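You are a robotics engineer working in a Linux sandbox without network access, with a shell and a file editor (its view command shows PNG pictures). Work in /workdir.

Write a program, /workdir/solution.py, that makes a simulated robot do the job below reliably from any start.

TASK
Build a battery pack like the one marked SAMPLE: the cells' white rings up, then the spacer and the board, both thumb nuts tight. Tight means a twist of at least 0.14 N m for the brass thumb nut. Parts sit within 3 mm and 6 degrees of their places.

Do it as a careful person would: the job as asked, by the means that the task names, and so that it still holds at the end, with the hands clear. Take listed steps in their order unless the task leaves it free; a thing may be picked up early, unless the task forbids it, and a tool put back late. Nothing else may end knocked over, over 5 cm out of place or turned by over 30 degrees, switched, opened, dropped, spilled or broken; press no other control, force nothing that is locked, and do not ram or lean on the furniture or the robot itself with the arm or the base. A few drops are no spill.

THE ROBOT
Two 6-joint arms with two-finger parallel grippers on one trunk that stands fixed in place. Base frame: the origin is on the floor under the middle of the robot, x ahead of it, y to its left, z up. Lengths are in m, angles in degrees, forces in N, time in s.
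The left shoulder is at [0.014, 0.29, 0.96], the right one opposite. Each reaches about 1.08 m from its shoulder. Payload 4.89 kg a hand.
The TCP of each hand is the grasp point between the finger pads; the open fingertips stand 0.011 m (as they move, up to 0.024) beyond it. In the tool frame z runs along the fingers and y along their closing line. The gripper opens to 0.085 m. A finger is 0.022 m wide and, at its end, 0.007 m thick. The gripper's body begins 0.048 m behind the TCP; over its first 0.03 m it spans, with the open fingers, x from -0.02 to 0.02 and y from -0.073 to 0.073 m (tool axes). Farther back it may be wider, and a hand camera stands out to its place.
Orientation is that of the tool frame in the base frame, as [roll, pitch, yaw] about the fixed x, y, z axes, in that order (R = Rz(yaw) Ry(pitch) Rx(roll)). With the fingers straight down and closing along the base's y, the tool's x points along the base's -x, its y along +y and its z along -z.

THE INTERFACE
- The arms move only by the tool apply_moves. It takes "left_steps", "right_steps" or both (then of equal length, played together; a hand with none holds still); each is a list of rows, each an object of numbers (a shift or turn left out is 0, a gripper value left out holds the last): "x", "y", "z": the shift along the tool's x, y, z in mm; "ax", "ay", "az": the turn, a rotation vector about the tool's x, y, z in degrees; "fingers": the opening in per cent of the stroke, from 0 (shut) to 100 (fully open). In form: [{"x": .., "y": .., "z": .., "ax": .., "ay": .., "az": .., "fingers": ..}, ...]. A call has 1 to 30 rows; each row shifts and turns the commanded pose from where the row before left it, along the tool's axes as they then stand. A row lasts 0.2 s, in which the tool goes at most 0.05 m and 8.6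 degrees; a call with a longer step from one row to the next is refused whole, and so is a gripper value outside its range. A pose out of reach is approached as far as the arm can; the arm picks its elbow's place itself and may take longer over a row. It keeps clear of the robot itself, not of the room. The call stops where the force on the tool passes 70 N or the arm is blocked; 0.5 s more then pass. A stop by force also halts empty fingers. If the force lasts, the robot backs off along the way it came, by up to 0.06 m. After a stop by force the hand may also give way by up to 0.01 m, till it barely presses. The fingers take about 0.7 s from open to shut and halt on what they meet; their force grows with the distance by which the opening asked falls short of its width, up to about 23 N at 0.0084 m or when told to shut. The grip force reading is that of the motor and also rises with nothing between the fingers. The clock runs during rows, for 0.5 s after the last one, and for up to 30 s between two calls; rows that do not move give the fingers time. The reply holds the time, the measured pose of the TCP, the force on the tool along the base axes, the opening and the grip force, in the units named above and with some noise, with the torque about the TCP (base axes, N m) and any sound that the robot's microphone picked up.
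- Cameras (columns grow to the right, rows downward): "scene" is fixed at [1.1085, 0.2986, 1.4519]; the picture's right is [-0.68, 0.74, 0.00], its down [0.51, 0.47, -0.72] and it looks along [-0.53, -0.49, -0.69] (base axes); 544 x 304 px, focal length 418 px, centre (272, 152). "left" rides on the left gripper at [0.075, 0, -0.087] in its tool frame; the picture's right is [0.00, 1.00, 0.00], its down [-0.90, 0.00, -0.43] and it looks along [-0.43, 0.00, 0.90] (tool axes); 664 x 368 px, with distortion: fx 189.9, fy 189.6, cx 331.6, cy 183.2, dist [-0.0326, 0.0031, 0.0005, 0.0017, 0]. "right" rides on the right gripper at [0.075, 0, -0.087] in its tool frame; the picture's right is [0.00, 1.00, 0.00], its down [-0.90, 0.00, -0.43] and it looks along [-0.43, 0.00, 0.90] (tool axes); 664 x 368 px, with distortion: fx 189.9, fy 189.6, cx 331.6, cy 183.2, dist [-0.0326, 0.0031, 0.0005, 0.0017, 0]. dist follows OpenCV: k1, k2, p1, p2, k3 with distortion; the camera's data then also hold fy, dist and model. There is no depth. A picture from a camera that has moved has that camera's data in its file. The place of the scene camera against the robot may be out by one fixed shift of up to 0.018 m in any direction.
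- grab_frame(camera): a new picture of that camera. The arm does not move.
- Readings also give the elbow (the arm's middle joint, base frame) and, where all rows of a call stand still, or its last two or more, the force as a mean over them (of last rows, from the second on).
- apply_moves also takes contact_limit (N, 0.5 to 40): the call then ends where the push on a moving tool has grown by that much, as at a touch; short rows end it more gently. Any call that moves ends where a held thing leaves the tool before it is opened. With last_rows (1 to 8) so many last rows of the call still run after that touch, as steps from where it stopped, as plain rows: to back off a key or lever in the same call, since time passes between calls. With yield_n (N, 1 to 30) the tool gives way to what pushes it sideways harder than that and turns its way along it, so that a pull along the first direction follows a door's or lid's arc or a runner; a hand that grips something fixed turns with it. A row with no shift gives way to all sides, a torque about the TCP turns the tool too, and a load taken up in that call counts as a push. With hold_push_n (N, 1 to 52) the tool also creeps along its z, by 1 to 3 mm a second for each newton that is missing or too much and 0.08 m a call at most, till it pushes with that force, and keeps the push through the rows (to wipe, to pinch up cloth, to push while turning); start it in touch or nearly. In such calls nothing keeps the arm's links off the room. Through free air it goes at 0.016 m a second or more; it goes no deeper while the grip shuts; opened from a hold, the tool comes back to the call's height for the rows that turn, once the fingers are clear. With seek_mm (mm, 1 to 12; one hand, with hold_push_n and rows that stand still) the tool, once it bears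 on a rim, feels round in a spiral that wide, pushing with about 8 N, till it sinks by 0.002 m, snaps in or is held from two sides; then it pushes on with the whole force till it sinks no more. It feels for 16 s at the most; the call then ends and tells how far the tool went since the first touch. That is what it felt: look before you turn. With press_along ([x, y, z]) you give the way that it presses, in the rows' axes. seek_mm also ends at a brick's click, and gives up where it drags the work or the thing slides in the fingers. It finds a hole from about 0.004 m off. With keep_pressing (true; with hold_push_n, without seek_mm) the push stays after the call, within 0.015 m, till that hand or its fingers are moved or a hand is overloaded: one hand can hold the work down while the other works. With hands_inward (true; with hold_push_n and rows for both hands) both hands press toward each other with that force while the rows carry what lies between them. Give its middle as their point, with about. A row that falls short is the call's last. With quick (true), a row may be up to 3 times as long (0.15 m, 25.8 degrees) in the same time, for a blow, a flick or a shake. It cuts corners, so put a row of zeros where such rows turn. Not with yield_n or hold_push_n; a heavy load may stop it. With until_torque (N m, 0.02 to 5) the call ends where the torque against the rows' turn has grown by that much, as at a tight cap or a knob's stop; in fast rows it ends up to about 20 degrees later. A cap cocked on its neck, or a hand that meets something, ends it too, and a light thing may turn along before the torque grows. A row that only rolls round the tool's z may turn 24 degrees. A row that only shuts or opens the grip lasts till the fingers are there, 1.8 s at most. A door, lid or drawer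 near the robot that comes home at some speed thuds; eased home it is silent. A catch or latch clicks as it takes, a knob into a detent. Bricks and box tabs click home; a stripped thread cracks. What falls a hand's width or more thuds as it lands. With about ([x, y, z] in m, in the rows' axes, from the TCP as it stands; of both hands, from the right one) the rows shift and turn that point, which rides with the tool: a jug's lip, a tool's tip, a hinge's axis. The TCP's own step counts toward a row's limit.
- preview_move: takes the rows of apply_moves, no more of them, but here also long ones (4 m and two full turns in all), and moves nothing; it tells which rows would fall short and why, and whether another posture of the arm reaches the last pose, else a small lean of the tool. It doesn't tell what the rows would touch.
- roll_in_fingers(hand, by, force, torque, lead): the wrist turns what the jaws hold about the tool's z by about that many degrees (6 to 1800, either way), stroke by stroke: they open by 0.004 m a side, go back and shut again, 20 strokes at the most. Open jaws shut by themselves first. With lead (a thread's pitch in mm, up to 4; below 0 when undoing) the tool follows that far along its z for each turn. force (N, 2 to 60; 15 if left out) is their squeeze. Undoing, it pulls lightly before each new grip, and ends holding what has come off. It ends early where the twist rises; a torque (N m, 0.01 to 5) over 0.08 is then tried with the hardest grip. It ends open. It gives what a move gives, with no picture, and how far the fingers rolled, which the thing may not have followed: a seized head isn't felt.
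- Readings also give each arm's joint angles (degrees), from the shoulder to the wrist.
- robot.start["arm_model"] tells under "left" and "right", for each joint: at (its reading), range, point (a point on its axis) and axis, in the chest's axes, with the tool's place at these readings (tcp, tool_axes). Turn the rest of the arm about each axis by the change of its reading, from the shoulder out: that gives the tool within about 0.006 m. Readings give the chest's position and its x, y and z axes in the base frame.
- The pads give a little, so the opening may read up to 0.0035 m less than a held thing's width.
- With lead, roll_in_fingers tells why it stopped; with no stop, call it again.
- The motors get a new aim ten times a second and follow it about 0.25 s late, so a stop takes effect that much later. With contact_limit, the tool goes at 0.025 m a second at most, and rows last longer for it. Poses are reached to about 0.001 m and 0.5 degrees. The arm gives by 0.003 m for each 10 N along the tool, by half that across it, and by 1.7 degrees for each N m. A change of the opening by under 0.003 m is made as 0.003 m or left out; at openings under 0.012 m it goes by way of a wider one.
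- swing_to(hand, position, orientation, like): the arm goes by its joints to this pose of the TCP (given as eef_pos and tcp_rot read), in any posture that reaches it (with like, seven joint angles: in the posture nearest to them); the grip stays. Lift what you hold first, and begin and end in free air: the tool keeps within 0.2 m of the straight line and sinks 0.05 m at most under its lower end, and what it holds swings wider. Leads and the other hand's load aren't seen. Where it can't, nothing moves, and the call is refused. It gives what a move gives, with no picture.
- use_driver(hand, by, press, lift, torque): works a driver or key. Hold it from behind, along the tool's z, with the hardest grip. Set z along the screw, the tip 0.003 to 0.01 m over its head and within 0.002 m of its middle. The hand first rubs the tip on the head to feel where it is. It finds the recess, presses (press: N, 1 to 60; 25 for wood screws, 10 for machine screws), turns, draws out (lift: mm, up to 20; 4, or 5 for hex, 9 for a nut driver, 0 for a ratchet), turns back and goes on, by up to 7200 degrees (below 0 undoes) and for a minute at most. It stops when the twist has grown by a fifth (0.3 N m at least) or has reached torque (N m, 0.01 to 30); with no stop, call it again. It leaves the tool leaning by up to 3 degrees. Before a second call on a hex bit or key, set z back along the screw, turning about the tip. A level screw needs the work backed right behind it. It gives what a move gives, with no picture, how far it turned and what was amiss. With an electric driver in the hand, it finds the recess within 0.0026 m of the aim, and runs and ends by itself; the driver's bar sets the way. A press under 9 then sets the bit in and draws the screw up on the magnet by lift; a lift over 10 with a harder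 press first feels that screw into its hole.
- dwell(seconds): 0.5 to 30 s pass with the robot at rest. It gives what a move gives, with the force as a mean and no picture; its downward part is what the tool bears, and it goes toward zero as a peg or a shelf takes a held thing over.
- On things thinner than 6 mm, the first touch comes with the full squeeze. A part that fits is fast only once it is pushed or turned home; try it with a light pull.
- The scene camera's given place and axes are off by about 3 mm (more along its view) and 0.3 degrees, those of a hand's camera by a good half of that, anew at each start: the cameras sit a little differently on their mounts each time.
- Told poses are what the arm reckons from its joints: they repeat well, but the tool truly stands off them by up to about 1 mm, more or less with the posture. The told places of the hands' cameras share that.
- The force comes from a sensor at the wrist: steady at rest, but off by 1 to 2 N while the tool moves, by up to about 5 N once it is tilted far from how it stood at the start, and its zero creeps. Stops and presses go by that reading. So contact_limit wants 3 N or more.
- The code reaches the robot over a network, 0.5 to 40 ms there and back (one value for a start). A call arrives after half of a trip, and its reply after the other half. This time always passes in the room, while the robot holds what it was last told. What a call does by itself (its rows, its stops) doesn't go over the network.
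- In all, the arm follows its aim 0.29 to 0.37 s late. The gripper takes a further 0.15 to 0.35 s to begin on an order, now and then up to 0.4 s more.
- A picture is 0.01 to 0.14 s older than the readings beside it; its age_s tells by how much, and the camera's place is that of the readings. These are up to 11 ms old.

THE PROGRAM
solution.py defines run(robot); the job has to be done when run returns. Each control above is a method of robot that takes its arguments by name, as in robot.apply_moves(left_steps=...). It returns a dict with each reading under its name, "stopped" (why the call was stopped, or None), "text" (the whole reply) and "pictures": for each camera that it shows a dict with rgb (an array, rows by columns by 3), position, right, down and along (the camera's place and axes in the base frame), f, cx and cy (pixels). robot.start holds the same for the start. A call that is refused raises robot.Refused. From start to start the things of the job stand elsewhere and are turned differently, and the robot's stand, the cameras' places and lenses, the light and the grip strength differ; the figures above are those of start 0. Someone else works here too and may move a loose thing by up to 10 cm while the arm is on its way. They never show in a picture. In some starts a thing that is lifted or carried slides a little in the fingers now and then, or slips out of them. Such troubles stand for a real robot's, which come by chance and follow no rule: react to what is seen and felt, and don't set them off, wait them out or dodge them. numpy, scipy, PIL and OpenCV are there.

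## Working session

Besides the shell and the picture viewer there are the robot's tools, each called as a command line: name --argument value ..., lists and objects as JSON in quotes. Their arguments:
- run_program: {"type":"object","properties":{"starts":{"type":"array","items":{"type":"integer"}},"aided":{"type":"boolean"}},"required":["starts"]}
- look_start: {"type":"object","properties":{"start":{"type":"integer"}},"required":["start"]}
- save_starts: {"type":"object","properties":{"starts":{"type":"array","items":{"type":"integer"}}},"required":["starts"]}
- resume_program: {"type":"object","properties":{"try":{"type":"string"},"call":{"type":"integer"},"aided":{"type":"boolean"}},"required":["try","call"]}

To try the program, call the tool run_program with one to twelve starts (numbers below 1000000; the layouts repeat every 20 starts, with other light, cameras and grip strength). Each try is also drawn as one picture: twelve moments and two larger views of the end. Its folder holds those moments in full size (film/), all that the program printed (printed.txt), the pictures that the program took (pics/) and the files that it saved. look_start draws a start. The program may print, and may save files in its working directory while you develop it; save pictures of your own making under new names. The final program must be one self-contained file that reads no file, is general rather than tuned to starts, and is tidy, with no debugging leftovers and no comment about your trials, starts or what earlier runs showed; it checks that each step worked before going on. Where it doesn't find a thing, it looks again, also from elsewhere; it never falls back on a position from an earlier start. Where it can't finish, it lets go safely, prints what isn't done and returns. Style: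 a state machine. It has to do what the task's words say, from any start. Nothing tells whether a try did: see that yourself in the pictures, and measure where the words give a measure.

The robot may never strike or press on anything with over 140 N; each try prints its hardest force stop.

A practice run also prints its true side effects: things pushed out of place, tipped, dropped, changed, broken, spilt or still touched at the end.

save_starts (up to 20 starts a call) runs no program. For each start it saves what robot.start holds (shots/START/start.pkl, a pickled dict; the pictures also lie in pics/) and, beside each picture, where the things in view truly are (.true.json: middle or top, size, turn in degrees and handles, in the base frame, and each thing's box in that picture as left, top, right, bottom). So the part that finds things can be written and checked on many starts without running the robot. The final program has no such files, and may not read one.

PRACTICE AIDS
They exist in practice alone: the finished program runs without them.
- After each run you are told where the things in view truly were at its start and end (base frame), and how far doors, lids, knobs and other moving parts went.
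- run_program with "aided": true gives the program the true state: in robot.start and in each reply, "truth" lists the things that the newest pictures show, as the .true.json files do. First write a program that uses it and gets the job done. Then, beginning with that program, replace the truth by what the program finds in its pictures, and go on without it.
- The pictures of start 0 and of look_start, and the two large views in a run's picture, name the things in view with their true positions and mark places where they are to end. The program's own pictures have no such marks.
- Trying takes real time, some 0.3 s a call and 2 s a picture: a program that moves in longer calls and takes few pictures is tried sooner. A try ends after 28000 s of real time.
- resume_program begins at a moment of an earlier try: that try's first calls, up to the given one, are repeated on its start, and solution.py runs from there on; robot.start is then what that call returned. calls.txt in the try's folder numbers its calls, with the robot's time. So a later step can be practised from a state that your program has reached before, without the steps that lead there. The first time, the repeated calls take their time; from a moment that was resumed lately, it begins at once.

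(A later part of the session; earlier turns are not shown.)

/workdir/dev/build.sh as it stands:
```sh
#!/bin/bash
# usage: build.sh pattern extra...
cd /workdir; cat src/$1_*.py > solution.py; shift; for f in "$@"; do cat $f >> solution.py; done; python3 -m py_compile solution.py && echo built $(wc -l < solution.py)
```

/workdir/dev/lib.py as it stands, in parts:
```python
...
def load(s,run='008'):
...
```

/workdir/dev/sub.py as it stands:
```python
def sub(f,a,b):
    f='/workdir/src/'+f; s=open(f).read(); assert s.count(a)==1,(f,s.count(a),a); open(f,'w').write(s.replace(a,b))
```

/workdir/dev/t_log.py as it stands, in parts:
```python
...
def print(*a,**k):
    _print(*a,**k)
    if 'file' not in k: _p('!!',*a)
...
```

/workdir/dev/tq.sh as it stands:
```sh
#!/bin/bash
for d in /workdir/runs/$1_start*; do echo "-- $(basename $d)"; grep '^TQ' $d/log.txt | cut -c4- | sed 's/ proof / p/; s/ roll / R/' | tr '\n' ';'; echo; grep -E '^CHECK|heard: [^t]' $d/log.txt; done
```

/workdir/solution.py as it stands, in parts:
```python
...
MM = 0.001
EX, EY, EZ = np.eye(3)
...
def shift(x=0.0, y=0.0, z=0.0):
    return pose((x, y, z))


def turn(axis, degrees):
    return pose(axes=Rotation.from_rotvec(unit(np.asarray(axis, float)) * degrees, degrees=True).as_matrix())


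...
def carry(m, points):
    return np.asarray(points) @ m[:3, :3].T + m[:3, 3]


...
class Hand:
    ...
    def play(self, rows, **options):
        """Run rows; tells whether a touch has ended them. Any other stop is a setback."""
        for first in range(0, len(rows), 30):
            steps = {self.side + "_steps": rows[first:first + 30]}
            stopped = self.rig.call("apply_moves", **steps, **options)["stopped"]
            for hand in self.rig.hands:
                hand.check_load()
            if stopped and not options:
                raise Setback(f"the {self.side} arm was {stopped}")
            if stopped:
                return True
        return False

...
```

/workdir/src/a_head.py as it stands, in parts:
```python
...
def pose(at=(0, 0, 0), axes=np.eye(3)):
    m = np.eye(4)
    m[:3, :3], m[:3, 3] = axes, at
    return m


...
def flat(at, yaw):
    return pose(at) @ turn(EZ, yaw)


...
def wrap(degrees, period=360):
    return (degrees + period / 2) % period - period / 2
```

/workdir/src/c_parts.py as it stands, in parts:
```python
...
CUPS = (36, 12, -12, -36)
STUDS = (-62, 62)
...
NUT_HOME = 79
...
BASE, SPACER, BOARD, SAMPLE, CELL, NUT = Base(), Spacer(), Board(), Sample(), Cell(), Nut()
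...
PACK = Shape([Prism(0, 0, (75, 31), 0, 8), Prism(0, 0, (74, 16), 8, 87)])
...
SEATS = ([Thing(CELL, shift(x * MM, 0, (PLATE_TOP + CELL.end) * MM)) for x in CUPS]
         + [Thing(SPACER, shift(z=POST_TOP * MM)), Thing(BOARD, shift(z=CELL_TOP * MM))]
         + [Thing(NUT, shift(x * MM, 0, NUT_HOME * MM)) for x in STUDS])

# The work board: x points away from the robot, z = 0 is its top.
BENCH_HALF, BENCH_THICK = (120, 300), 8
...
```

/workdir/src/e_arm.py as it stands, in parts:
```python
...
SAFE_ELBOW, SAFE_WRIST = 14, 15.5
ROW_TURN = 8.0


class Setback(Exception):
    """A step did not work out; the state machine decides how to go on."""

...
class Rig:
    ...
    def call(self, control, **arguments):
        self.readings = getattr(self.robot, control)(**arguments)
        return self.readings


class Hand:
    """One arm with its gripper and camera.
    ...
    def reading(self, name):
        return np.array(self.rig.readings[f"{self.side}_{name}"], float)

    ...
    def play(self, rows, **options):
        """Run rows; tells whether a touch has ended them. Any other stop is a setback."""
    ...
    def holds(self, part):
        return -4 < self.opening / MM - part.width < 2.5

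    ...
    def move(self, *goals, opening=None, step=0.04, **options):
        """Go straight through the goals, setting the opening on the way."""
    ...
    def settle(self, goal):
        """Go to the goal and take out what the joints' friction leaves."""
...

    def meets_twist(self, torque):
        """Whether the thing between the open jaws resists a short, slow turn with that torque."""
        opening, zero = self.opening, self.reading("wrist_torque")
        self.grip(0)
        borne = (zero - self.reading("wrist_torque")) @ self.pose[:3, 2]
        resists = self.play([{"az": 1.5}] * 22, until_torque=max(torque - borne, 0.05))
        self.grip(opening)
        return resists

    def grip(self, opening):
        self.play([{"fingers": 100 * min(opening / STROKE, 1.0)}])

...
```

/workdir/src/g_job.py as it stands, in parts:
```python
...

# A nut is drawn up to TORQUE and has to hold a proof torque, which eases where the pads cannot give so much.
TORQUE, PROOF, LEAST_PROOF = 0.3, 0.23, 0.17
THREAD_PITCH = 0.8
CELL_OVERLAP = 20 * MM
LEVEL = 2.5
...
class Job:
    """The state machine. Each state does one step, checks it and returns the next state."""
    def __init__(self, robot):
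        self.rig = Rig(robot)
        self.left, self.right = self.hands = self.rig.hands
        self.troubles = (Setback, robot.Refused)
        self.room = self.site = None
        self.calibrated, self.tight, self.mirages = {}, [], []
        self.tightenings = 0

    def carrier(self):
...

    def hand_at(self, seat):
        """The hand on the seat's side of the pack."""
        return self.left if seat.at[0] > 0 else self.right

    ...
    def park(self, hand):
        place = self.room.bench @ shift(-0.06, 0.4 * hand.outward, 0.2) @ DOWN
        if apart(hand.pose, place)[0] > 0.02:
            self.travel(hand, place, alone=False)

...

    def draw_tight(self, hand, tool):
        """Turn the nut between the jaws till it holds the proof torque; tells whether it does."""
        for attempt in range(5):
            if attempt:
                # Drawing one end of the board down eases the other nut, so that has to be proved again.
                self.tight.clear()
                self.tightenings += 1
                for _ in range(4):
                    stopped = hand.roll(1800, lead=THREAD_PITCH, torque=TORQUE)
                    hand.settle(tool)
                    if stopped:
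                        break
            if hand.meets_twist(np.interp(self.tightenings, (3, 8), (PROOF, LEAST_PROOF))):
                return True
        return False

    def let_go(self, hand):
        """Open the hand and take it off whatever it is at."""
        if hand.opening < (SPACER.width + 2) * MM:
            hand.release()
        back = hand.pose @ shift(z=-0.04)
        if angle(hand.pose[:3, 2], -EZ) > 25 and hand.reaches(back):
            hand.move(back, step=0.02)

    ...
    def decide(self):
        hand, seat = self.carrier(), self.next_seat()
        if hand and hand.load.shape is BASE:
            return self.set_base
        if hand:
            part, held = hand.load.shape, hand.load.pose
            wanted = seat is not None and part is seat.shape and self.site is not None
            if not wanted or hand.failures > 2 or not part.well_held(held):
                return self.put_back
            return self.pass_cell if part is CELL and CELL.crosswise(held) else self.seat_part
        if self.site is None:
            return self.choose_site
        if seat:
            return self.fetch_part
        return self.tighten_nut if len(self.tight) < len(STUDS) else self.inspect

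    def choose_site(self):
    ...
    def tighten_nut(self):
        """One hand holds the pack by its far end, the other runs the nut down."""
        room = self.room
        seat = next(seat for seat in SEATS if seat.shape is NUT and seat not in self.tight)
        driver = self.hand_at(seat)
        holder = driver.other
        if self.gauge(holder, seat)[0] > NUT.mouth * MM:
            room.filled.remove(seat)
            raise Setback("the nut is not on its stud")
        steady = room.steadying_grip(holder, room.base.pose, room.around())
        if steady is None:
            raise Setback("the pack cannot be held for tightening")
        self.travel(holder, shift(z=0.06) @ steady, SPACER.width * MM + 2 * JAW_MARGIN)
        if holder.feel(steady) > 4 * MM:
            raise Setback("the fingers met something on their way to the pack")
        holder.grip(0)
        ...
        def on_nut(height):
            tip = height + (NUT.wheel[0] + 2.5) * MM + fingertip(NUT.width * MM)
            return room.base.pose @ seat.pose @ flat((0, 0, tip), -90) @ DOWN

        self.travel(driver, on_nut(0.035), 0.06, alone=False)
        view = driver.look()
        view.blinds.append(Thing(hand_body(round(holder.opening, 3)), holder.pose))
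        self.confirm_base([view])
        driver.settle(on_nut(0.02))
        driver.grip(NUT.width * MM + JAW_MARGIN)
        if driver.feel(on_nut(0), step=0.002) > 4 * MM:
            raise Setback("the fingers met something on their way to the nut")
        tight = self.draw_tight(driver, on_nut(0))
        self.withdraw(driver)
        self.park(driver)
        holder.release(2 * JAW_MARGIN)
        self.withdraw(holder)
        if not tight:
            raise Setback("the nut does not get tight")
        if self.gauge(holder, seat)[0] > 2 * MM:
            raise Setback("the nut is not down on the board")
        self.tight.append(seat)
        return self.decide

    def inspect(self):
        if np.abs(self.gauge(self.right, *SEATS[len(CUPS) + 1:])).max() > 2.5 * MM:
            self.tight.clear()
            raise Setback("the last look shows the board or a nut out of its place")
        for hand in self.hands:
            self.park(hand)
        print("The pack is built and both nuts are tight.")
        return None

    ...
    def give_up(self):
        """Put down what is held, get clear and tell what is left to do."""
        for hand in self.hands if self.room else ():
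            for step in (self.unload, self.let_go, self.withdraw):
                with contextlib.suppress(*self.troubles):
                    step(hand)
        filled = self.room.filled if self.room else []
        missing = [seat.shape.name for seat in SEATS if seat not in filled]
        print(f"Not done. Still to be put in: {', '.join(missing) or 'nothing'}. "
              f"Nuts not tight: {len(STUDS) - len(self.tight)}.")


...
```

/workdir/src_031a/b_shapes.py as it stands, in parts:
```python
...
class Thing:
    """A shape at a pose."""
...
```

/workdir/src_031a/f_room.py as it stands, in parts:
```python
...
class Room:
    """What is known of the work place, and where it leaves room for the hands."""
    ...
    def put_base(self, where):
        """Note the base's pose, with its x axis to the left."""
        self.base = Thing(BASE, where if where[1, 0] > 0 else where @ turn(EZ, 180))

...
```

```bash
cd /workdir && cmp solution.py final_031.py && echo final-in-place; ls -ld --time-style=full-iso runs/031_start2000 runs/032_start2018 runs/033* runs/034* | cut -c30-; python3 - <<'E'
import glob,json,numpy as np
for d in sorted(glob.glob('runs/03[12]_start*')):
    C=[l.split() for l in open(d+'/calls.txt') if l[0].isdigit()]
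    t=[float(c[1]) for c in C]; k=[i for i,c in enumerate(C) if c[3]=='roll_in_fingers']; out=[]
    for i in range(k[0]-25,len(C)):
        if C[i][3]=='roll_in_fingers': out.append(f"R{t[i]-t[i-1]:.0f}")
        elif C[i][3]=='grab_frame' and out and out[-1]!='|': out.append('|')
    print(d[-4:],'first roll at call',C[k[0]][0],' '.join(out))
E
awk '$1>=470 && $1<=560' runs/032_start2018/calls.txt | tr '\n' ';' | sed 's/apply_moves/m/g;s/ s / /g'
```

```text
final-in-place
 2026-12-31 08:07:06.328802835 +0000 runs/031_start2000
 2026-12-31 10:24:45.284450004 +0000 runs/032_start2018
 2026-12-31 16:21:25.791535753 +0000 runs/034_start2018
2000 first roll at call 472 R65 R66 R39 | R64 R65 R55 | R65 |
2001 first roll at call 440 R64 R65 R16 | R65 R66 R20 | R27 |
2002 first roll at call 525 R64 R65 R52 | R65 R66 R46 | R28 |
2003 first roll at call 491 R66 R63 R17 | R64 R64 R27 | R26 |
2004 first roll at call 484 R64 R65 R64 R29 | R64 R65 R19 | R40 |
2005 first roll at call 448 R64 R65 R33 | R66 R65 R66 | R43 | R50 |
2006 first roll at call 473 R62 R63 R28 | R63 R71 | R61 R61 | R40 |
2007 first roll at call 439 R65 R65 R35 | R65 R74 R44 |
2008 first roll at call 445 R66 R67 R16 | R67 R66 R28 | R28 |
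2009 first roll at call 488 R62 R63 R15 | R63 R64 R26 | R26 |
2010 first roll at call 464 R65 R65 R50 | R66 R66 R17 | R28 | R60 R87 R56 |
2011 first roll at call 427 R65 R66 R39 | R66 R66 R46 | R26 |
2012 first roll at call 451 R66 R65 R29 | R65 R67 R28 |
2013 first roll at call 510 R62 R63 R15 | R62 R63 R26 | R26 |
2014 first roll at call 416 R63 R62 R29 | R63 R64 R32 | R70 R64 |
2015 first roll at call 422 R64 R65 R53 | R66 R65 R41 | R42 |
2016 first roll at call 472 R65 R65 R15 | R65 R65 R27 | R27 |
2017 first roll at call 482 R65 R65 R36 | R65 R74 R63 R67 R40 | R69 R47 |
2018 first roll at call 560 R63 R62 R70 R38 | R63 R64 R71 R49 R78 R74 | R40 |
2019 first roll at call 472 R64 R64 R16 | R64 R66 R17 | R28 |
2030 first roll at call 456 R64 R63 R60 | R62 R63 R37 | R36 | R76 R62 |
2032 first roll at call 521 R64 R85 R13 | R65 R65 R15 | R37 |
2034 first roll at call 457 R64 R65 R19 | R64 R64 R17 | R27 |
2037 first roll at call 461 R64 R65 R15 | R65 R64 R27 | R28 |
470 746.0 m;471 747.4 m;472 748.5 m;473 748.5 grab_frame;474 753.7 m;475 754.8 m;476 754.8 grab_frame;477 757.8 m;478 759.4 m;479 761.2 m;480 767.6 m;481 768.6 m;482 768.6 grab_frame;483 770.7 m;484 771.7 m;485 771.8 grab_frame;486 773.4 m;487 774.4 m;488 774.5 grab_frame;489 780.8 m;490 784.8 m;491 785.7 m;492 786.5 m;493 787.3 m;494 788.1 m;495 788.9 m;496 789.8 m;497 793.0 m;498 794.2 m;499 795.6 m;500 796.6 m;501 796.7 grab_frame;502 799.7 m;503 800.7 m;504 800.8 grab_frame;505 803.8 m;506 805.0 m;507 806.9 m;508 813.0 m;509 814.0 m;510 814.1 grab_frame;511 816.1 m;512 817.1 m;513 817.2 grab_frame;514 818.6 m;515 819.7 m;516 819.7 grab_frame;517 826.2 m;518 830.3 m;519 831.1 m;520 834.6 m;521 835.8 m;522 837.2 m;523 838.2 m;524 838.3 grab_frame;525 840.0 m;526 841.0 m;527 841.0 grab_frame;528 842.8 m;529 843.8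 m;530 843.9 grab_frame;531 845.1 m;532 845.9 m;533 846.8 m;534 847.6 m;535 848.4 m;536 849.2 m;537 850.8 m;538 854.5 m;539 856.1 m;540 857.1 m;541 858.5 m;542 859.6 m;543 859.6 grab_frame;544 860.9 m;545 861.9 m;546 862.0 grab_frame;547 866.4 m;548 870.2 m;549 871.6 m;550 874.3 m;551 875.3 m;552 875.4 grab_frame;553 876.4 m;554 877.2 m;555 878.4 m;556 881.1 m;557 882.3 m;558 887.3 m;559 888.5 m;560 951.1 roll_in_fingers;ls: cannot access 'runs/033*': No such file or directory
```

```bash
cd /workdir && dev/tq.sh 030 2>/dev/null | grep -v CHECK | cut -c1-520; grep -h "  roll" runs/030_start250/log.txt | cut -c1-200 | head -14
```

```text
-- 030_start234
r p0.23 N 33/33;r RT 126/83;r p0.23 Y 1/1;l p0.23 N 33/33;l p0.23 Y 5/127;r p0.23 Y 7/8;
-- 030_start236
r p0.23 N 33/33;r RT 79/-29;r p0.23 Y 1/1;l p0.23 N 33/33;l RT 71/3;l p0.23 Y 29/2;r p0.23 N 33/33;r RT 101/109;r p0.23 Y 1/1;l p0.23 Y 0/0;
-- 030_start244
r p0.23 N 33/33;r RT 159/-44;r p0.23 Y 27/0;l p0.23 N 33/32;l RT 217/39;l p0.23 Y 4/0;r p0.23 N 33/34;r RT 195/113;r p0.23 Y 27/1;l p0.23 Y 16/14;
-- 030_start245
r p0.23 N 33/33;r RT 78/-30;r p0.23 Y 0/1;l p0.23 N 33/33;l RT 47/-7;l p0.23 Y 6/0;r p0.23 N 33/33;r RT 106/126;r p0.23 Y 9/1;l p0.23 N 33/28;l RT 145/155;l p0.22 Y 9/0;r p0.22 Y 9/-1;
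-- 030_start246
r p0.23 N 33/33;r RT 346/-41;r p0.23 Y 21/1;l p0.23 N 33/33;l RT 1051/-17;l p0.23 Y 16/0;r p0.23 N 33/33;r RT 530/135;r p0.23 Y 10/1;l p0.23 N 33/18;l RT 346/92;l p0.22 Y 20/1;r p0.22 Y 9/1;
-- 030_start247
r p0.23 N 33/32;r RT 126/-21;r p0.23 Y 0/0;l p0.23 N 33/33;l RT 182/154;l p0.23 Y 7/0;r p0.23 N 33/34;r RT 112/139;r p0.23 Y 1/0;l p0.23 Y 6/0;
-- 030_start248
r p0.23 N 33/32;r RT 57/-48;r p0.23 Y 23/0;l p0.23 N 33/33;l RT 1050/0;l p0.23 N 33/9;l RT 401/38;l p0.23 Y 0/0;r p0.23 N 33/33;r RT 603/104;r p0.22 Y 16/0;l p0.22 Y 1/1;
-- 030_start249
r p0.23 N 33/32;r RT 407/-41;r p0.23 Y 1/1;l p0.23 N 33/32;l Rt about 0.26 N m 109/50;l p0.23 Y 14/0;r p0.23 Y 9/6;
-- 030_start250
r p0.23 N 33/33;r RT 150/-50;r p0.23 Y 30/0;l p0.23 N 33/34;l Rt about 0.26 N m 598/26;l p0.23 N 33/2;l Rt about 0.25 N m 209/2;l p0.23 Y 16/1;r p0.23 N 33/33;r RT 162/84;r p0.22 Y 3/1;l p0.22 N 33/16;l Rt about 0.23 N m 135/21;l p0.21 Y 18/1;r p0.21 Y 3/0;
-- 030_start251
r p0.23 N 33/33;r Rt about 0.26 N m 460/-46;r p0.23 Y 28/1;l p0.23 N 33/33;l RT 490/-18;l p0.23 Y 28/0;r p0.23 N 33/32;r RT 181/86;r p0.23 Y 3/1;l p0.23 N 33/33;l RT 347/57;l p0.22 Y 12/1;r p0.22 Y 3/0;
  roll None rolled 990.0 strokes 7 pos [0.6785, 0.0102, 0.8461] F [0.3, 0.7, 0.5] [-0.5, -0.1, -0.7]
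  roll None rolled 1030.0 strokes 7 pos [0.6779, 0.0102, 0.8459] F [0.2, 1.0, 1.2] [-0.4, 0.4, 0.1]
  roll the twist at the wrist rose to the torque asked for rolled 150.0 strokes 5 pos [0.6787, 0.0103, 0.8487] F [0.0, 0.9, 1.0] [-0.2, 0.6, -0.1]
  roll None rolled 1030.0 strokes 7 pos [0.6803, 0.1342, 0.8462] F [0.1, 0.9, 0.5] [0.9, 0.0, -0.2]
  roll None rolled 1060.0 strokes 7 pos [0.6796, 0.1342, 0.8492] F [0.0, 0.9, -0.4] [0.5, -0.5, -0.1]
  roll it turns too hard, or the strokes slip, at about 0.26 N m rolled 598.0 strokes 7 pos [0.6808, 0.1339, 0.8482] F [-0.2, 0.8, -0.4] [1.6, 0.1, -0.1]
  roll it turns too hard, or the strokes slip, at about 0.25 N m rolled 209.0 strokes 5 pos [0.6807, 0.1338, 0.8485] F [-0.2, 0.8, -0.2] [0.7, 0.0, -0.2]
  roll None rolled 810.0 strokes 6 pos [0.6801, 0.0104, 0.849] F [0.3, 1.2, 0.6] [-0.3, 0.2, 0.3]
  roll the twist at the wrist rose to the torque asked for rolled 162.0 strokes 5 pos [0.6798, 0.0104, 0.848] F [-0.2, 0.7, 0.5] [0.6, 0.8, -0.1]
  roll it turns too hard, or the strokes slip, at about 0.23 N m rolled 135.0 strokes 4 pos [0.6822, 0.1344, 0.8487] F [-0.1, 1.0, -0.5] [1.1, -1.1, 0.0]
  roll None rolled 170.0 strokes 3 pos [0.6792, 0.0097, 0.8493] F [-0.1, 0.9, 0.7] [0.1, 0.1, -0.3]
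  roll None rolled 170.0 strokes 3 pos [0.6836, 0.1345, 0.8489] F [0.0, 0.9, -0.3] [0.1, -0.2, 0.2]
```

```bash
cd /workdir && cat > dev/t_res.py <<'E'

# ======== dev: set the job up in the middle of a try (resumed, aided)
import pickle as _pk, glob as _gl, json as _js
def _job(robot):
    T=[]
    for c in ('scene','right','left'): T+=robot.grab_frame(camera=c)['truth']
    g=lambda n:[t for t in T if t['name']==n][0]
    s=g('sample battery pack')
    def things(n): return [t for f in _gl.glob(f'/workdir/shots/{n}/pics/*.true.json') for t in _js.load(open(f))['things']]
    n=min(_STARTS,key=lambda n:min([np.linalg.norm(np.subtract(t['centre'],s['centre'])) for t in things(n) if t['name']==s['name']]+[9]))
    class Fake: Refused=robot.Refused; start=_pk.load(open(f'/workdir/shots/{n}/start.pkl','rb'))
    j=Job(Fake); j.rig.robot=robot; j.rig.call('dwell',seconds=.5)
    t=[t for t in things(n) if t['name']=='pack work board'][0]
    j.room=room=Room(flat([*t['centre'][:2],.748],t['yaw']+90)); room.sample=Thing(PACK,flat([*s['centre'][:2],.748],s['yaw']))
    def base(*a,**k):
        T=robot.grab_frame(camera='scene')['truth']; b=[t for t in T if t['name']=='pack base'] or [g('pack base')]
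        room.put_base(flat([*b[0]['centre'][:2],.748],b[0]['yaw']))
    base(); room.filled=list(SEATS); j.site=room.base.pose
    j.gauge=lambda h,*s:(base(),[0.0]*len(s))[1]; j.confirm_base=base
    return j
_STARTS=[2018,2010]
def _ny(h):
    r=h.rig.robot.grab_frame(camera='scene')['truth']; m=[t for t in r if 'nut' in t['name'] and np.linalg.norm(np.array(t['centre'])[:2]-h.pose[:2,3])<.02]
    if not m:
        r=h.rig.robot.grab_frame(camera=h.side)['truth']; m=[t for t in r if 'nut' in t['name']]
    return min(m,key=lambda t:np.linalg.norm(np.array(t['centre'])[:2]-h.pose[:2,3]))['yaw']
_run0=run
def run(robot):
    if robot.start['time_s']<100: return _run0(robot)
    _experiment(_job(robot))
E
cat > dev/x_a.py <<'E'
def _experiment(j):
    tz=lambda h:float(h.reading('wrist_torque')[2])
    def probe(h,tool):
        if h is j.right:
            for name,f in (('1row',lambda:h.play([{}])),('5rows',lambda:h.play([{}]*5)),('dwell',lambda:h.rig.call('dwell',seconds=1))):
                print(name,[(f(),tz(h))[1] for _ in range(8)])
            print(h.rig.readings['text'][:900])
        for stroke in range(2):
            z=np.mean([(h.play([{}]),tz(h))[1] for _ in range(4)])
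            h.play([{'az':-15}]*4); y=_ny(h); h.grip(0); out=[]
            for i in range(24):
                h.play([{'az':2.5}]*2); out.append(f"{(tz(h)-z)*100:.0f}/{h.opening*1e4-200:.0f}"+(f"[{wrap(y-_ny(h)):.0f}]" if i%3==2 else ''))
            print(h.side,'F',h.reading('grip_force'),' '.join(out),'hold',[(h.play([{}]),round(tz(h)-z,2))[1] for _ in range(5)])
            h.grip(.0332); h.settle(tool)
        return True
    j.draw_tight=probe
    j.tighten_nut(); j.tighten_nut()
E
dev/build.sh '[a-g]' dev/t_res.py dev/x_a.py
```

```text
built 1874
```

resume_program --try "032_start2018" --call 726 --aided true

```text
start 2018: the program ran to its end; ended at 2087 s after 271 calls; force stops 0; side effects: none; picture: runs/035_start2018/film.png
truly, at the start (base frame, m): pack base middle [0.426, -0.033, 0.787], turned -94.0 degrees; pack cell middle [0.518, 0.243, 0.761], turned 90.0 degrees; pack cell middle [0.518, 0.193, 0.761], turned 90.0 degrees; pack cell middle [0.518, 0.143, 0.761], turned 90.0 degrees; pack cell middle [0.518, 0.093, 0.761], turned 90.0 degrees; cell spacer middle [0.488, -0.208, 0.769], turned -90.0 degrees; protection board middle [0.553, -0.208, 0.762], turned -90.0 degrees; brass thumb nut middle [0.435, 0.161, 0.754], turned -89.0 degrees; brass thumb nut middle [0.417, -0.211, 0.746], turned 6.0 degrees; sample battery pack middle [0.628, 0.182, 0.79], turned -90.0 degrees; blue work t-shirt middle [0.801, -0.527, 0.784], its own corners (two of the hem, then the upper outer ends) [[0.792, -0.433, 0.743], [0.82, -0.538, 0.742], [0.671, -0.446, 0.752], [0.86, -0.458, 0.741]], the middle of its top edge [0.768, -0.637, 0.745], 12% lying open; pack work board middle [0.553, -0.018, 0.749], turned -90.0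 degrees
truly, at the end (base frame, m): pack base middle [0.581, -0.029, 0.79], turned -93.0 degrees; pack cell middle [0.58, -0.065, 0.786], turned -83.0 degrees; pack cell middle [0.581, -0.041, 0.786], turned -101.0 degrees; pack cell middle [0.582, -0.017, 0.786], turned -100.0 degrees; pack cell middle [0.583, 0.007, 0.786], turned -83.0 degrees; cell spacer middle [0.582, -0.029, 0.807], turned -93.0 degrees; protection board middle [0.581, -0.03, 0.823], turned -93.0 degrees; brass thumb nut middle [0.584, 0.033, 0.826], turned 59.0 degrees; brass thumb nut middle [0.578, -0.091, 0.826], turned -163.0 degrees; pack work board middle [0.553, -0.018, 0.749], turned -90.0 degrees; sample battery pack middle [0.628, 0.182, 0.79], turned -90.0 degrees
1row [0.01, 0.01, 0.01, 0.0, 0.02, 0.0, 0.01, 0.01]
5rows [0.01, 0.02, 0.0, 0.01, 0.01, 0.01, 0.01, 0.01]
dwell [0.01, 0.01, 0.0, 0.0, 0.01, 0.01, 0.01, 0.0]
time_s: 1880.8
left_eef_pos: [0.5849, 0.0482, 0.8297]
left_tcp_rot: [-179.9, -42.0, -93.2]
left_ft_force: [-0.4, -1.4, -0.3]
left_mean force: [-0.43, -1.54, -0.49]
left_wrist_torque: [0.09, -0.12, 0.05]
left_grip_width: 0.0299
left_grip_force: 21.9
left_joint angles: [8.0, 32.3, 0.0, 111.7, 148.5, 48.2, 96.6]
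left_elbow: [0.284, 0.3811, 1.3191]
right_eef_pos: [0.5782, -0.0901, 0.8511]
right_tcp_rot: [-179.7, 0.0, 177.0]
right_ft_force: [0.6, 0.3, 0.2]
right_mean force: [0.86, 0.34, 0.61]
right_wrist_torque: [-0.01, 0.08, 0.0]
right_grip_width: 0.0331
right_grip_force: 0.1
right_joint angles: [20.0, 27.2, 0.0, 101.4, 128.5, 90.3, 23.0]
right_elbow: [0.2401, -0.3473, 1.3381]
chest position: [0.0001, 0.0001, 0.9599]
chest axes: [[1.0, 0.0, 0.0], [0.0, 1.0, 0.0], [0.0, 0.0, 1.0]]
right F 22.1 5/20 2/16 -3/12[0] 6/9 10/9 10/9[10] 10/9 12/12 10/12[24] 9/12 13/12 12/12[38] 13/12 13/12 14/12[53] 14/12 12/12 17/12[67] 15/12 17/12 18/12[81] 13/16 10/20 10/20[82] hold [np.float64(0.07), np.float64(0.04), np.float64(0.03), np.float64(0.02), np.float64(0.02)]
right F 21.7 14/16 12/20 10/20[2] 6/16 1/16 7/9[2] 18/12 15/16 17/16[6] 11/20 11/20 7/20[6] 1/16 5/12 15/12[7] 15/16 13/16 13/20[10] 11/20 6/16 1/16[10] 6/9 15/12 17/16[12] hold [np.float64(0.11), np.float64(0.12), np.float64(0.11), np.float64(0.09), np.float64(0.08)]
left F 21.3 4/16 2/16 5/12[0] 8/9 8/9 8/9[13] 9/9 12/9 11/9[28] 17/12 11/12 13/12[42] 16/12 11/12 17/12[56] 19/12 20/12 22/12[70] 23/12 19/12 18/16[80] 14/20 6/20 8/20[81] hold [np.float64(0.07), np.float64(0.06), np.float64(0.04), np.float64(0.01), np.float64(-0.03)]
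left F 22.2 14/20 9/20 4/16[0] 1/12 11/9 20/12[1] 21/12 16/16 14/20[6] 10/20 7/20 2/16[6] 0/12 15/12 20/16[7] 16/16 11/20 5/20[8] 4/16 -3/12 10/9[8] 20/12 14/16 14/20[9] hold [np.float64(0.07), np.float64(0.06), np.float64(0.05), np.float64(0.07), np.float64(0.04)]
```

```bash
cd /workdir && cp final_031.py solution.py
```

```text
(no output)
```

```bash
cd /workdir && cp -r src src_031 && grep -n -E "tight|TORQUE|PROOF|meets_twist" src/*.py | cut -c1-150 && python3 - <<'E'
exec(open('/workdir/dev/sub.py').read())
sub('e_arm.py','''ROW_TURN = 8.0
''','''ROW_TURN = 8.0

# Strokes on a nut (degrees): a step, the knurl's period and the wrist's way to either side.
WRING_STEP, KNURL, WRING_HALF = 5, 30, 65
''')
sub('e_arm.py','''    def meets_twist(self, torque):
        """Whether the thing between the open jaws resists a short, slow turn with that torque."""
        opening, zero = self.opening, self.reading("wrist_torque")
        self.grip(0)
        borne = (zero - self.reading("wrist_torque")) @ self.pose[:3, 2]
        resists = self.play([{"az": 1.5}] * 22, until_torque=max(torque - borne, 0.05))
        self.grip(opening)
        return resists
''','''    def wring(self, torque):
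        """One slow stroke on the nut between the open jaws, till it bears that torque or the pads ride over its knurl.

        Gives the twist after each step, read at rest as it reads too high in motion, and whether the stroke ended so."""
        start, opening = self.pose, self.opening
        self.move(start @ turn(EZ, -WRING_HALF))
        self.play([{}, {}])
        zero, twists, ended = self.reading("wrist_torque"), [], False
        self.grip(0)
        if not self.holds(NUT):
            raise Setback(f"the {self.side} hand has missed the nut")
        while not ended and len(twists) * WRING_STEP < 2 * WRING_HALF:
            self.play([{"az": WRING_STEP / 2}] * 2)
            twists.append((zero - self.reading("wrist_torque")) @ self.pose[:3, 2])
            slips = max(twists[KNURL // WRING_STEP:], default=0) - twists[-1] > 0.1
            ended = twists[-1] >= torque or slips
        self.grip(opening)
        self.settle(start)
        return np.array(twists), ended
''')
sub('c_parts.py','''         + [Thing(NUT, shift(x * MM, 0, NUT_HOME * MM)) for x in STUDS])
''','''         + [Thing(NUT, shift(x * MM, 0, NUT_HOME * MM)) for x in STUDS])
NUT_SEATS = SEATS[-len(STUDS):]
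''')
sub('g_job.py','''# A nut is drawn up to TORQUE and has to hold a proof torque, which eases where the pads cannot give so much.
TORQUE, PROOF, LEAST_PROOF = 0.3, 0.23, 0.17
THREAD_PITCH = 0.8
''','''# Twists (N m): a nut is run down to RUN_DOWN and drawn up to DRAWN, or as far as the pads can get it.
# Each degree that it turns eases the other nut by EASING, which is drawn up again if it falls below AMPLE.
TIGHT, AMPLE, DRAWN, RUN_DOWN = 0.14, 0.2, 0.26, 0.3
EASING = 0.0006
THREAD_PITCH = 0.8
''')
sub('g_job.py','''        self.calibrated, self.tight, self.mirages = {}, [], []
        self.tightenings = 0
''','''        self.calibrated, self.mirages = {}, []
        self.twists, self.twists_wanted = {}, {}
''')
sub('g_job.py','''    def hand_at(self, seat):''','''    def slack_nut(self):
        return next((seat for seat in NUT_SEATS if self.twists.get(seat, 0) < self.twists_wanted.get(seat, AMPLE)), None)

    def hand_at(self, seat):''')
a=open('/workdir/src/g_job.py').read()
i,j=a.index('    def draw_tight'),a.index('    def let_go')
open('/workdir/src/g_job.py','w').write(a[:i]+'''    def run_down(self, hand, tool):
        """Roll the nut between the jaws down its thread till it resists."""
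        self.twists.clear()
        for _ in range(4):
            stopped = hand.roll(1800, lead=THREAD_PITCH, torque=RUN_DOWN)
            hand.settle(tool)
            if stopped:
                return

    def draw_up(self, hand):
        """Wring the nut between the jaws till it turns no further; gives the twist that it bears."""
        for _ in range(8):
            twists, ended = hand.wring(DRAWN)
            # The nut can have turned only in an unbroken run of steps under load.
            runs = [len(list(steps)) for loaded, steps in itertools.groupby(twists > twists.max() / 2) if loaded]
            turned = WRING_STEP * (max(runs) if ended else len(twists))
            self.twists = {seat: borne - EASING * turned for seat, borne in self.twists.items()}
            if ended:
                return twists.max()
        raise Setback("the nut does not get tight")

'''+a[j:])
sub('g_job.py','''        return self.tighten_nut if len(self.tight) < len(STUDS) else self.inspect
''','''        return self.tighten_nut if self.slack_nut() else self.inspect
''')
sub('g_job.py','''        """One hand holds the pack by its far end, the other runs the nut down."""
        room = self.room
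        seat = next(seat for seat in SEATS if seat.shape is NUT and seat not in self.tight)
        driver = self.hand_at(seat)
        holder = driver.other
        if self.gauge(holder, seat)[0] > NUT.mouth * MM:
''','''        """One hand holds the pack by its far end, the other runs the nut down and draws it up."""
        room, seat = self.room, self.slack_nut()
        driver = self.hand_at(seat)
        holder = driver.other
        [high] = self.gauge(holder, seat)
        if high > NUT.mouth * MM:
''')
sub('g_job.py','''        tight = self.draw_tight(driver, on_nut(0))
''','''        if high > 1.5 * MM:
            self.run_down(driver, on_nut(0))
        borne = self.draw_up(driver)
''')
sub('g_job.py','''        if not tight:
            raise Setback("the nut does not get tight")
''','')
sub('g_job.py','''        self.tight.append(seat)
''','''        self.twists[seat], self.twists_wanted[seat] = borne, min(AMPLE, borne - 0.02)
''')
sub('g_job.py','''        if np.abs(self.gauge(self.right, *SEATS[len(CUPS) + 1:])).max() > 2.5 * MM:
            self.tight.clear()
            raise Setback("the last look shows the board or a nut out of its place")
        for hand in self.hands:
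            self.park(hand)
        print("The pack is built and both nuts are tight.")
''','''        twists = [self.twists[seat] for seat in NUT_SEATS]
        if min(twists) < TIGHT or np.abs(self.gauge(self.right, *SEATS[len(CUPS) + 1:])).max() > 2.5 * MM:
            self.twists.clear()
            raise Setback("the board and the nuts are not down and tight")
        for hand in self.hands:
            self.park(hand)
        print(f"The pack is built; its nuts bear {twists[0]:.2f} and {twists[1]:.2f} N m.")
''')
sub('g_job.py','''        print(f"Not done. Still to be put in: {', '.join(missing) or 'nothing'}. "
              f"Nuts not tight: {len(STUDS) - len(self.tight)}.")
''','''        slack = sum(self.twists.get(seat, 0) < TIGHT for seat in NUT_SEATS)
        print(f"Not done. Still to be put in: {', '.join(missing) or 'nothing'}. Nuts not known to be tight: {slack}.")
''')
E
cat > dev/x_b.py <<'E'
def _experiment(j):
    robot=j.rig.robot; g0=j.gauge
    def gauge(h,*seats):
        g0(h,*seats); T=[t for c in ('scene',h.side) for t in robot.grab_frame(camera=c)['truth'] if 'nut' in t['name']]
        return [min(T,key=lambda t:np.linalg.norm(np.array(t['centre'])-carry(j.room.base.pose,s.at)))['centre'][2]-.8265 if s.shape is NUT else 0 for s in seats]
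    j.gauge=gauge
    w0=Hand.wring; r0=Hand.roll
    def wring(h,t):
        y=_ny(h); tw,e=w0(h,t); print(h.side[0],' '.join(f'{x*100:.0f}' for x in tw),'END' if e else '...','turned',wrap(y-_ny(h))); return tw,e
    def roll(h,*a,**k):
        r=r0(h,*a,**k); print(h.side[0],'roll',r and r[-30:]); return r
    Hand.wring=wring; Hand.roll=roll
    s=j.decide
    while s: 
        s=s()
        if s==j.decide: print('   known',[round(j.twists.get(x,0),3) for x in NUT_SEATS],'t',j.rig.readings['time_s'])
    print('PROBE')
    def probe(h):
        z=h.reading('wrist_torque')[2]; y=_ny(h); h.grip(0); out=[]
        for i in range(8):
            h.play([{'az':2.5}]*2); out.append(f"{(h.reading('wrist_torque')[2]-z)*100:.0f}[{wrap(y-_ny(h)):.0f}]")
        h.grip(.0332); print(h.side,*out); return .3
    j.draw_up=probe; j.twists.clear(); j.tighten_nut(); j.tighten_nut()
E
dev/build.sh '[a-g]' && awk 'length>120' solution.py; grep -n "self.tight\b" solution.py; dev/build.sh '[a-g]' dev/t_res.py dev/x_b.py
```

```text
src/a_head.py:7:    decide -> choose_site | set_base | fetch_part | pass_cell | seat_part | put_back | tighten_nut -> decide
src/e_arm.py:194:    def meets_twist(self, torque):
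src/g_job.py:3:# A nut is drawn up to TORQUE and has to hold a proof torque, which eases where the pads cannot give so much.
src/g_job.py:4:TORQUE, PROOF, LEAST_PROOF = 0.3, 0.23, 0.17
src/g_job.py:24:        self.calibrated, self.tight, self.mirages = {}, [], []
src/g_job.py:25:        self.tightenings = 0
src/g_job.py:258:    def draw_tight(self, hand, tool):
src/g_job.py:263:                self.tight.clear()
src/g_job.py:264:                self.tightenings += 1
src/g_job.py:266:                    stopped = hand.roll(1800, lead=THREAD_PITCH, torque=TORQUE)
src/g_job.py:270:            if hand.meets_twist(np.interp(self.tightenings, (3, 8), (PROOF, LEAST_PROOF))):
src/g_job.py:352:        return self.tighten_nut if len(self.tight) < len(STUDS) else self.inspect
src/g_job.py:489:    def tighten_nut(self):
src/g_job.py:492:        seat = next(seat for seat in SEATS if seat.shape is NUT and seat not in self.tight)
src/g_job.py:500:            raise Setback("the pack cannot be held for tightening")
src/g_job.py:520:        tight = self.draw_tight(driver, on_nut(0))
src/g_job.py:525:        if not tight:
src/g_job.py:526:            raise Setback("the nut does not get tight")
src/g_job.py:529:        self.tight.append(seat)
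src/g_job.py:534:            self.tight.clear()
src/g_job.py:538:        print("The pack is built and both nuts are tight.")
src/g_job.py:561:              f"Nuts not tight: {len(STUDS) - len(self.tight)}.")
built 1853
        Gives the twist after each step, read at rest as it reads too high in motion, and whether the stroke ended so."""
        return next((seat for seat in NUT_SEATS if self.twists.get(seat, 0) < self.twists_wanted.get(seat, AMPLE)), None)
built 1906
```

resume_program --try "032_start2018" --call 543 --aided true

```text
start 2018: the program ran to its end; ended at 1804 s after 430 calls; force stops 0; side effects: none; picture: runs/036_start2018/film.png
truly, at the start (base frame, m): pack base middle [0.426, -0.033, 0.787], turned -94.0 degrees; pack cell middle [0.518, 0.243, 0.761], turned 90.0 degrees; pack cell middle [0.518, 0.193, 0.761], turned 90.0 degrees; pack cell middle [0.518, 0.143, 0.761], turned 90.0 degrees; pack cell middle [0.518, 0.093, 0.761], turned 90.0 degrees; cell spacer middle [0.488, -0.208, 0.769], turned -90.0 degrees; protection board middle [0.553, -0.208, 0.762], turned -90.0 degrees; brass thumb nut middle [0.435, 0.161, 0.754], turned -89.0 degrees; brass thumb nut middle [0.417, -0.211, 0.746], turned 6.0 degrees; sample battery pack middle [0.628, 0.182, 0.79], turned -90.0 degrees; blue work t-shirt middle [0.801, -0.527, 0.784], its own corners (two of the hem, then the upper outer ends) [[0.792, -0.433, 0.743], [0.82, -0.538, 0.742], [0.671, -0.446, 0.752], [0.86, -0.458, 0.741]], the middle of its top edge [0.768, -0.637, 0.745], 12% lying open; pack work board middle [0.553, -0.018, 0.749], turned -90.0 degrees
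truly, at the end (base frame, m): pack base middle [0.578, -0.029, 0.79], turned -94.0 degrees; pack cell middle [0.575, -0.065, 0.786], turned -84.0 degrees; pack cell middle [0.577, -0.041, 0.786], turned -102.0 degrees; pack cell middle [0.579, -0.017, 0.786], turned -101.0 degrees; pack cell middle [0.581, 0.007, 0.786], turned -85.0 degrees; cell spacer middle [0.578, -0.029, 0.807], turned -94.0 degrees; protection board middle [0.578, -0.029, 0.823], turned -94.0 degrees; brass thumb nut middle [0.583, 0.033, 0.826], turned 58.0 degrees; brass thumb nut middle [0.573, -0.091, 0.826], turned -160.0 degrees; pack work board middle [0.553, -0.018, 0.749], turned -90.0 degrees; sample battery pack middle [0.628, 0.182, 0.79], turned -90.0 degrees
r roll None
r roll None
r roll None
r roll None
r 19 13 9 1 -6 14 23 18 12 END turned 1.0
   known [np.float64(0.23), 0] t 1209.3
l roll None
l roll None
l roll trokes slip, at about 0.26 N m
l 19 15 15 10 7 -1 2 10 18 13 13 7 END turned 2.0
   known [0, np.float64(0.19)] t 1476.6
r 6 6 7 7 8 8 10 10 9 10 10 11 11 13 14 12 14 5 16 15 18 16 12 8 END turned 104.0
   known [np.float64(0.18), np.float64(0.157)] t 1547.1
l 14 15 16 14 17 19 19 17 11 14 10 4 END turned 33.0
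   known [np.float64(0.147), np.float64(0.19)] t 1601.3
r 13 11 6 4 8 19 17 17 16 17 19 19 18 20 22 21 18 13 8 END turned 50.0
   known [np.float64(0.22), np.float64(0.151)] t 1663.1
l 25 18 16 12 8 5 6 19 20 14 13 9 END turned 3.0
   known [np.float64(0.208), np.float64(0.25)] t 1717.0
The pack is built; its nuts bear 0.21 and 0.25 N m.
PROBE
right -3[0] 11[0] 25[1] 18[2] 16[2] 11[2] 8[2] 3[2]
left -3[0] 12[0] 19[1] 15[1] 10[1] 9[1] 3[1] 1[1]
```

```bash
cd /workdir && cp final_031.py solution.py
```

```text
(no output)
```

```bash
cd /workdir && ls && cat dev/build.sh && wc -l src/* && awk 'length>120 {print FILENAME": "FNR": "$0}' src/*.py
```

```text
__pycache__
dev
final_031.py
pics
runs
shots
solution.py
src
src_016
src_023
src_026
src_027
src_030
src_031
src_031a
src_old
start0
truthtab.py
v
#!/bin/bash
# usage: build.sh pattern extra...
cd /workdir; cat src/$1_*.py > solution.py; shift; for f in "$@"; do cat $f >> solution.py; done; python3 -m py_compile solution.py && echo built $(wc -l < solution.py)
   97 src/a_head.py
  170 src/b_shapes.py
  306 src/c_parts.py
  237 src/d_vision.py
  267 src/e_arm.py
  188 src/f_room.py
  588 src/g_job.py
 1853 total
src/e_arm.py: 200:         Gives the twist after each step, read at rest as it reads too high in motion, and whether the stroke ended so."""
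src/g_job.py: 36:         return next((seat for seat in NUT_SEATS if self.twists.get(seat, 0) < self.twists_wanted.get(seat, AMPLE)), None)
```

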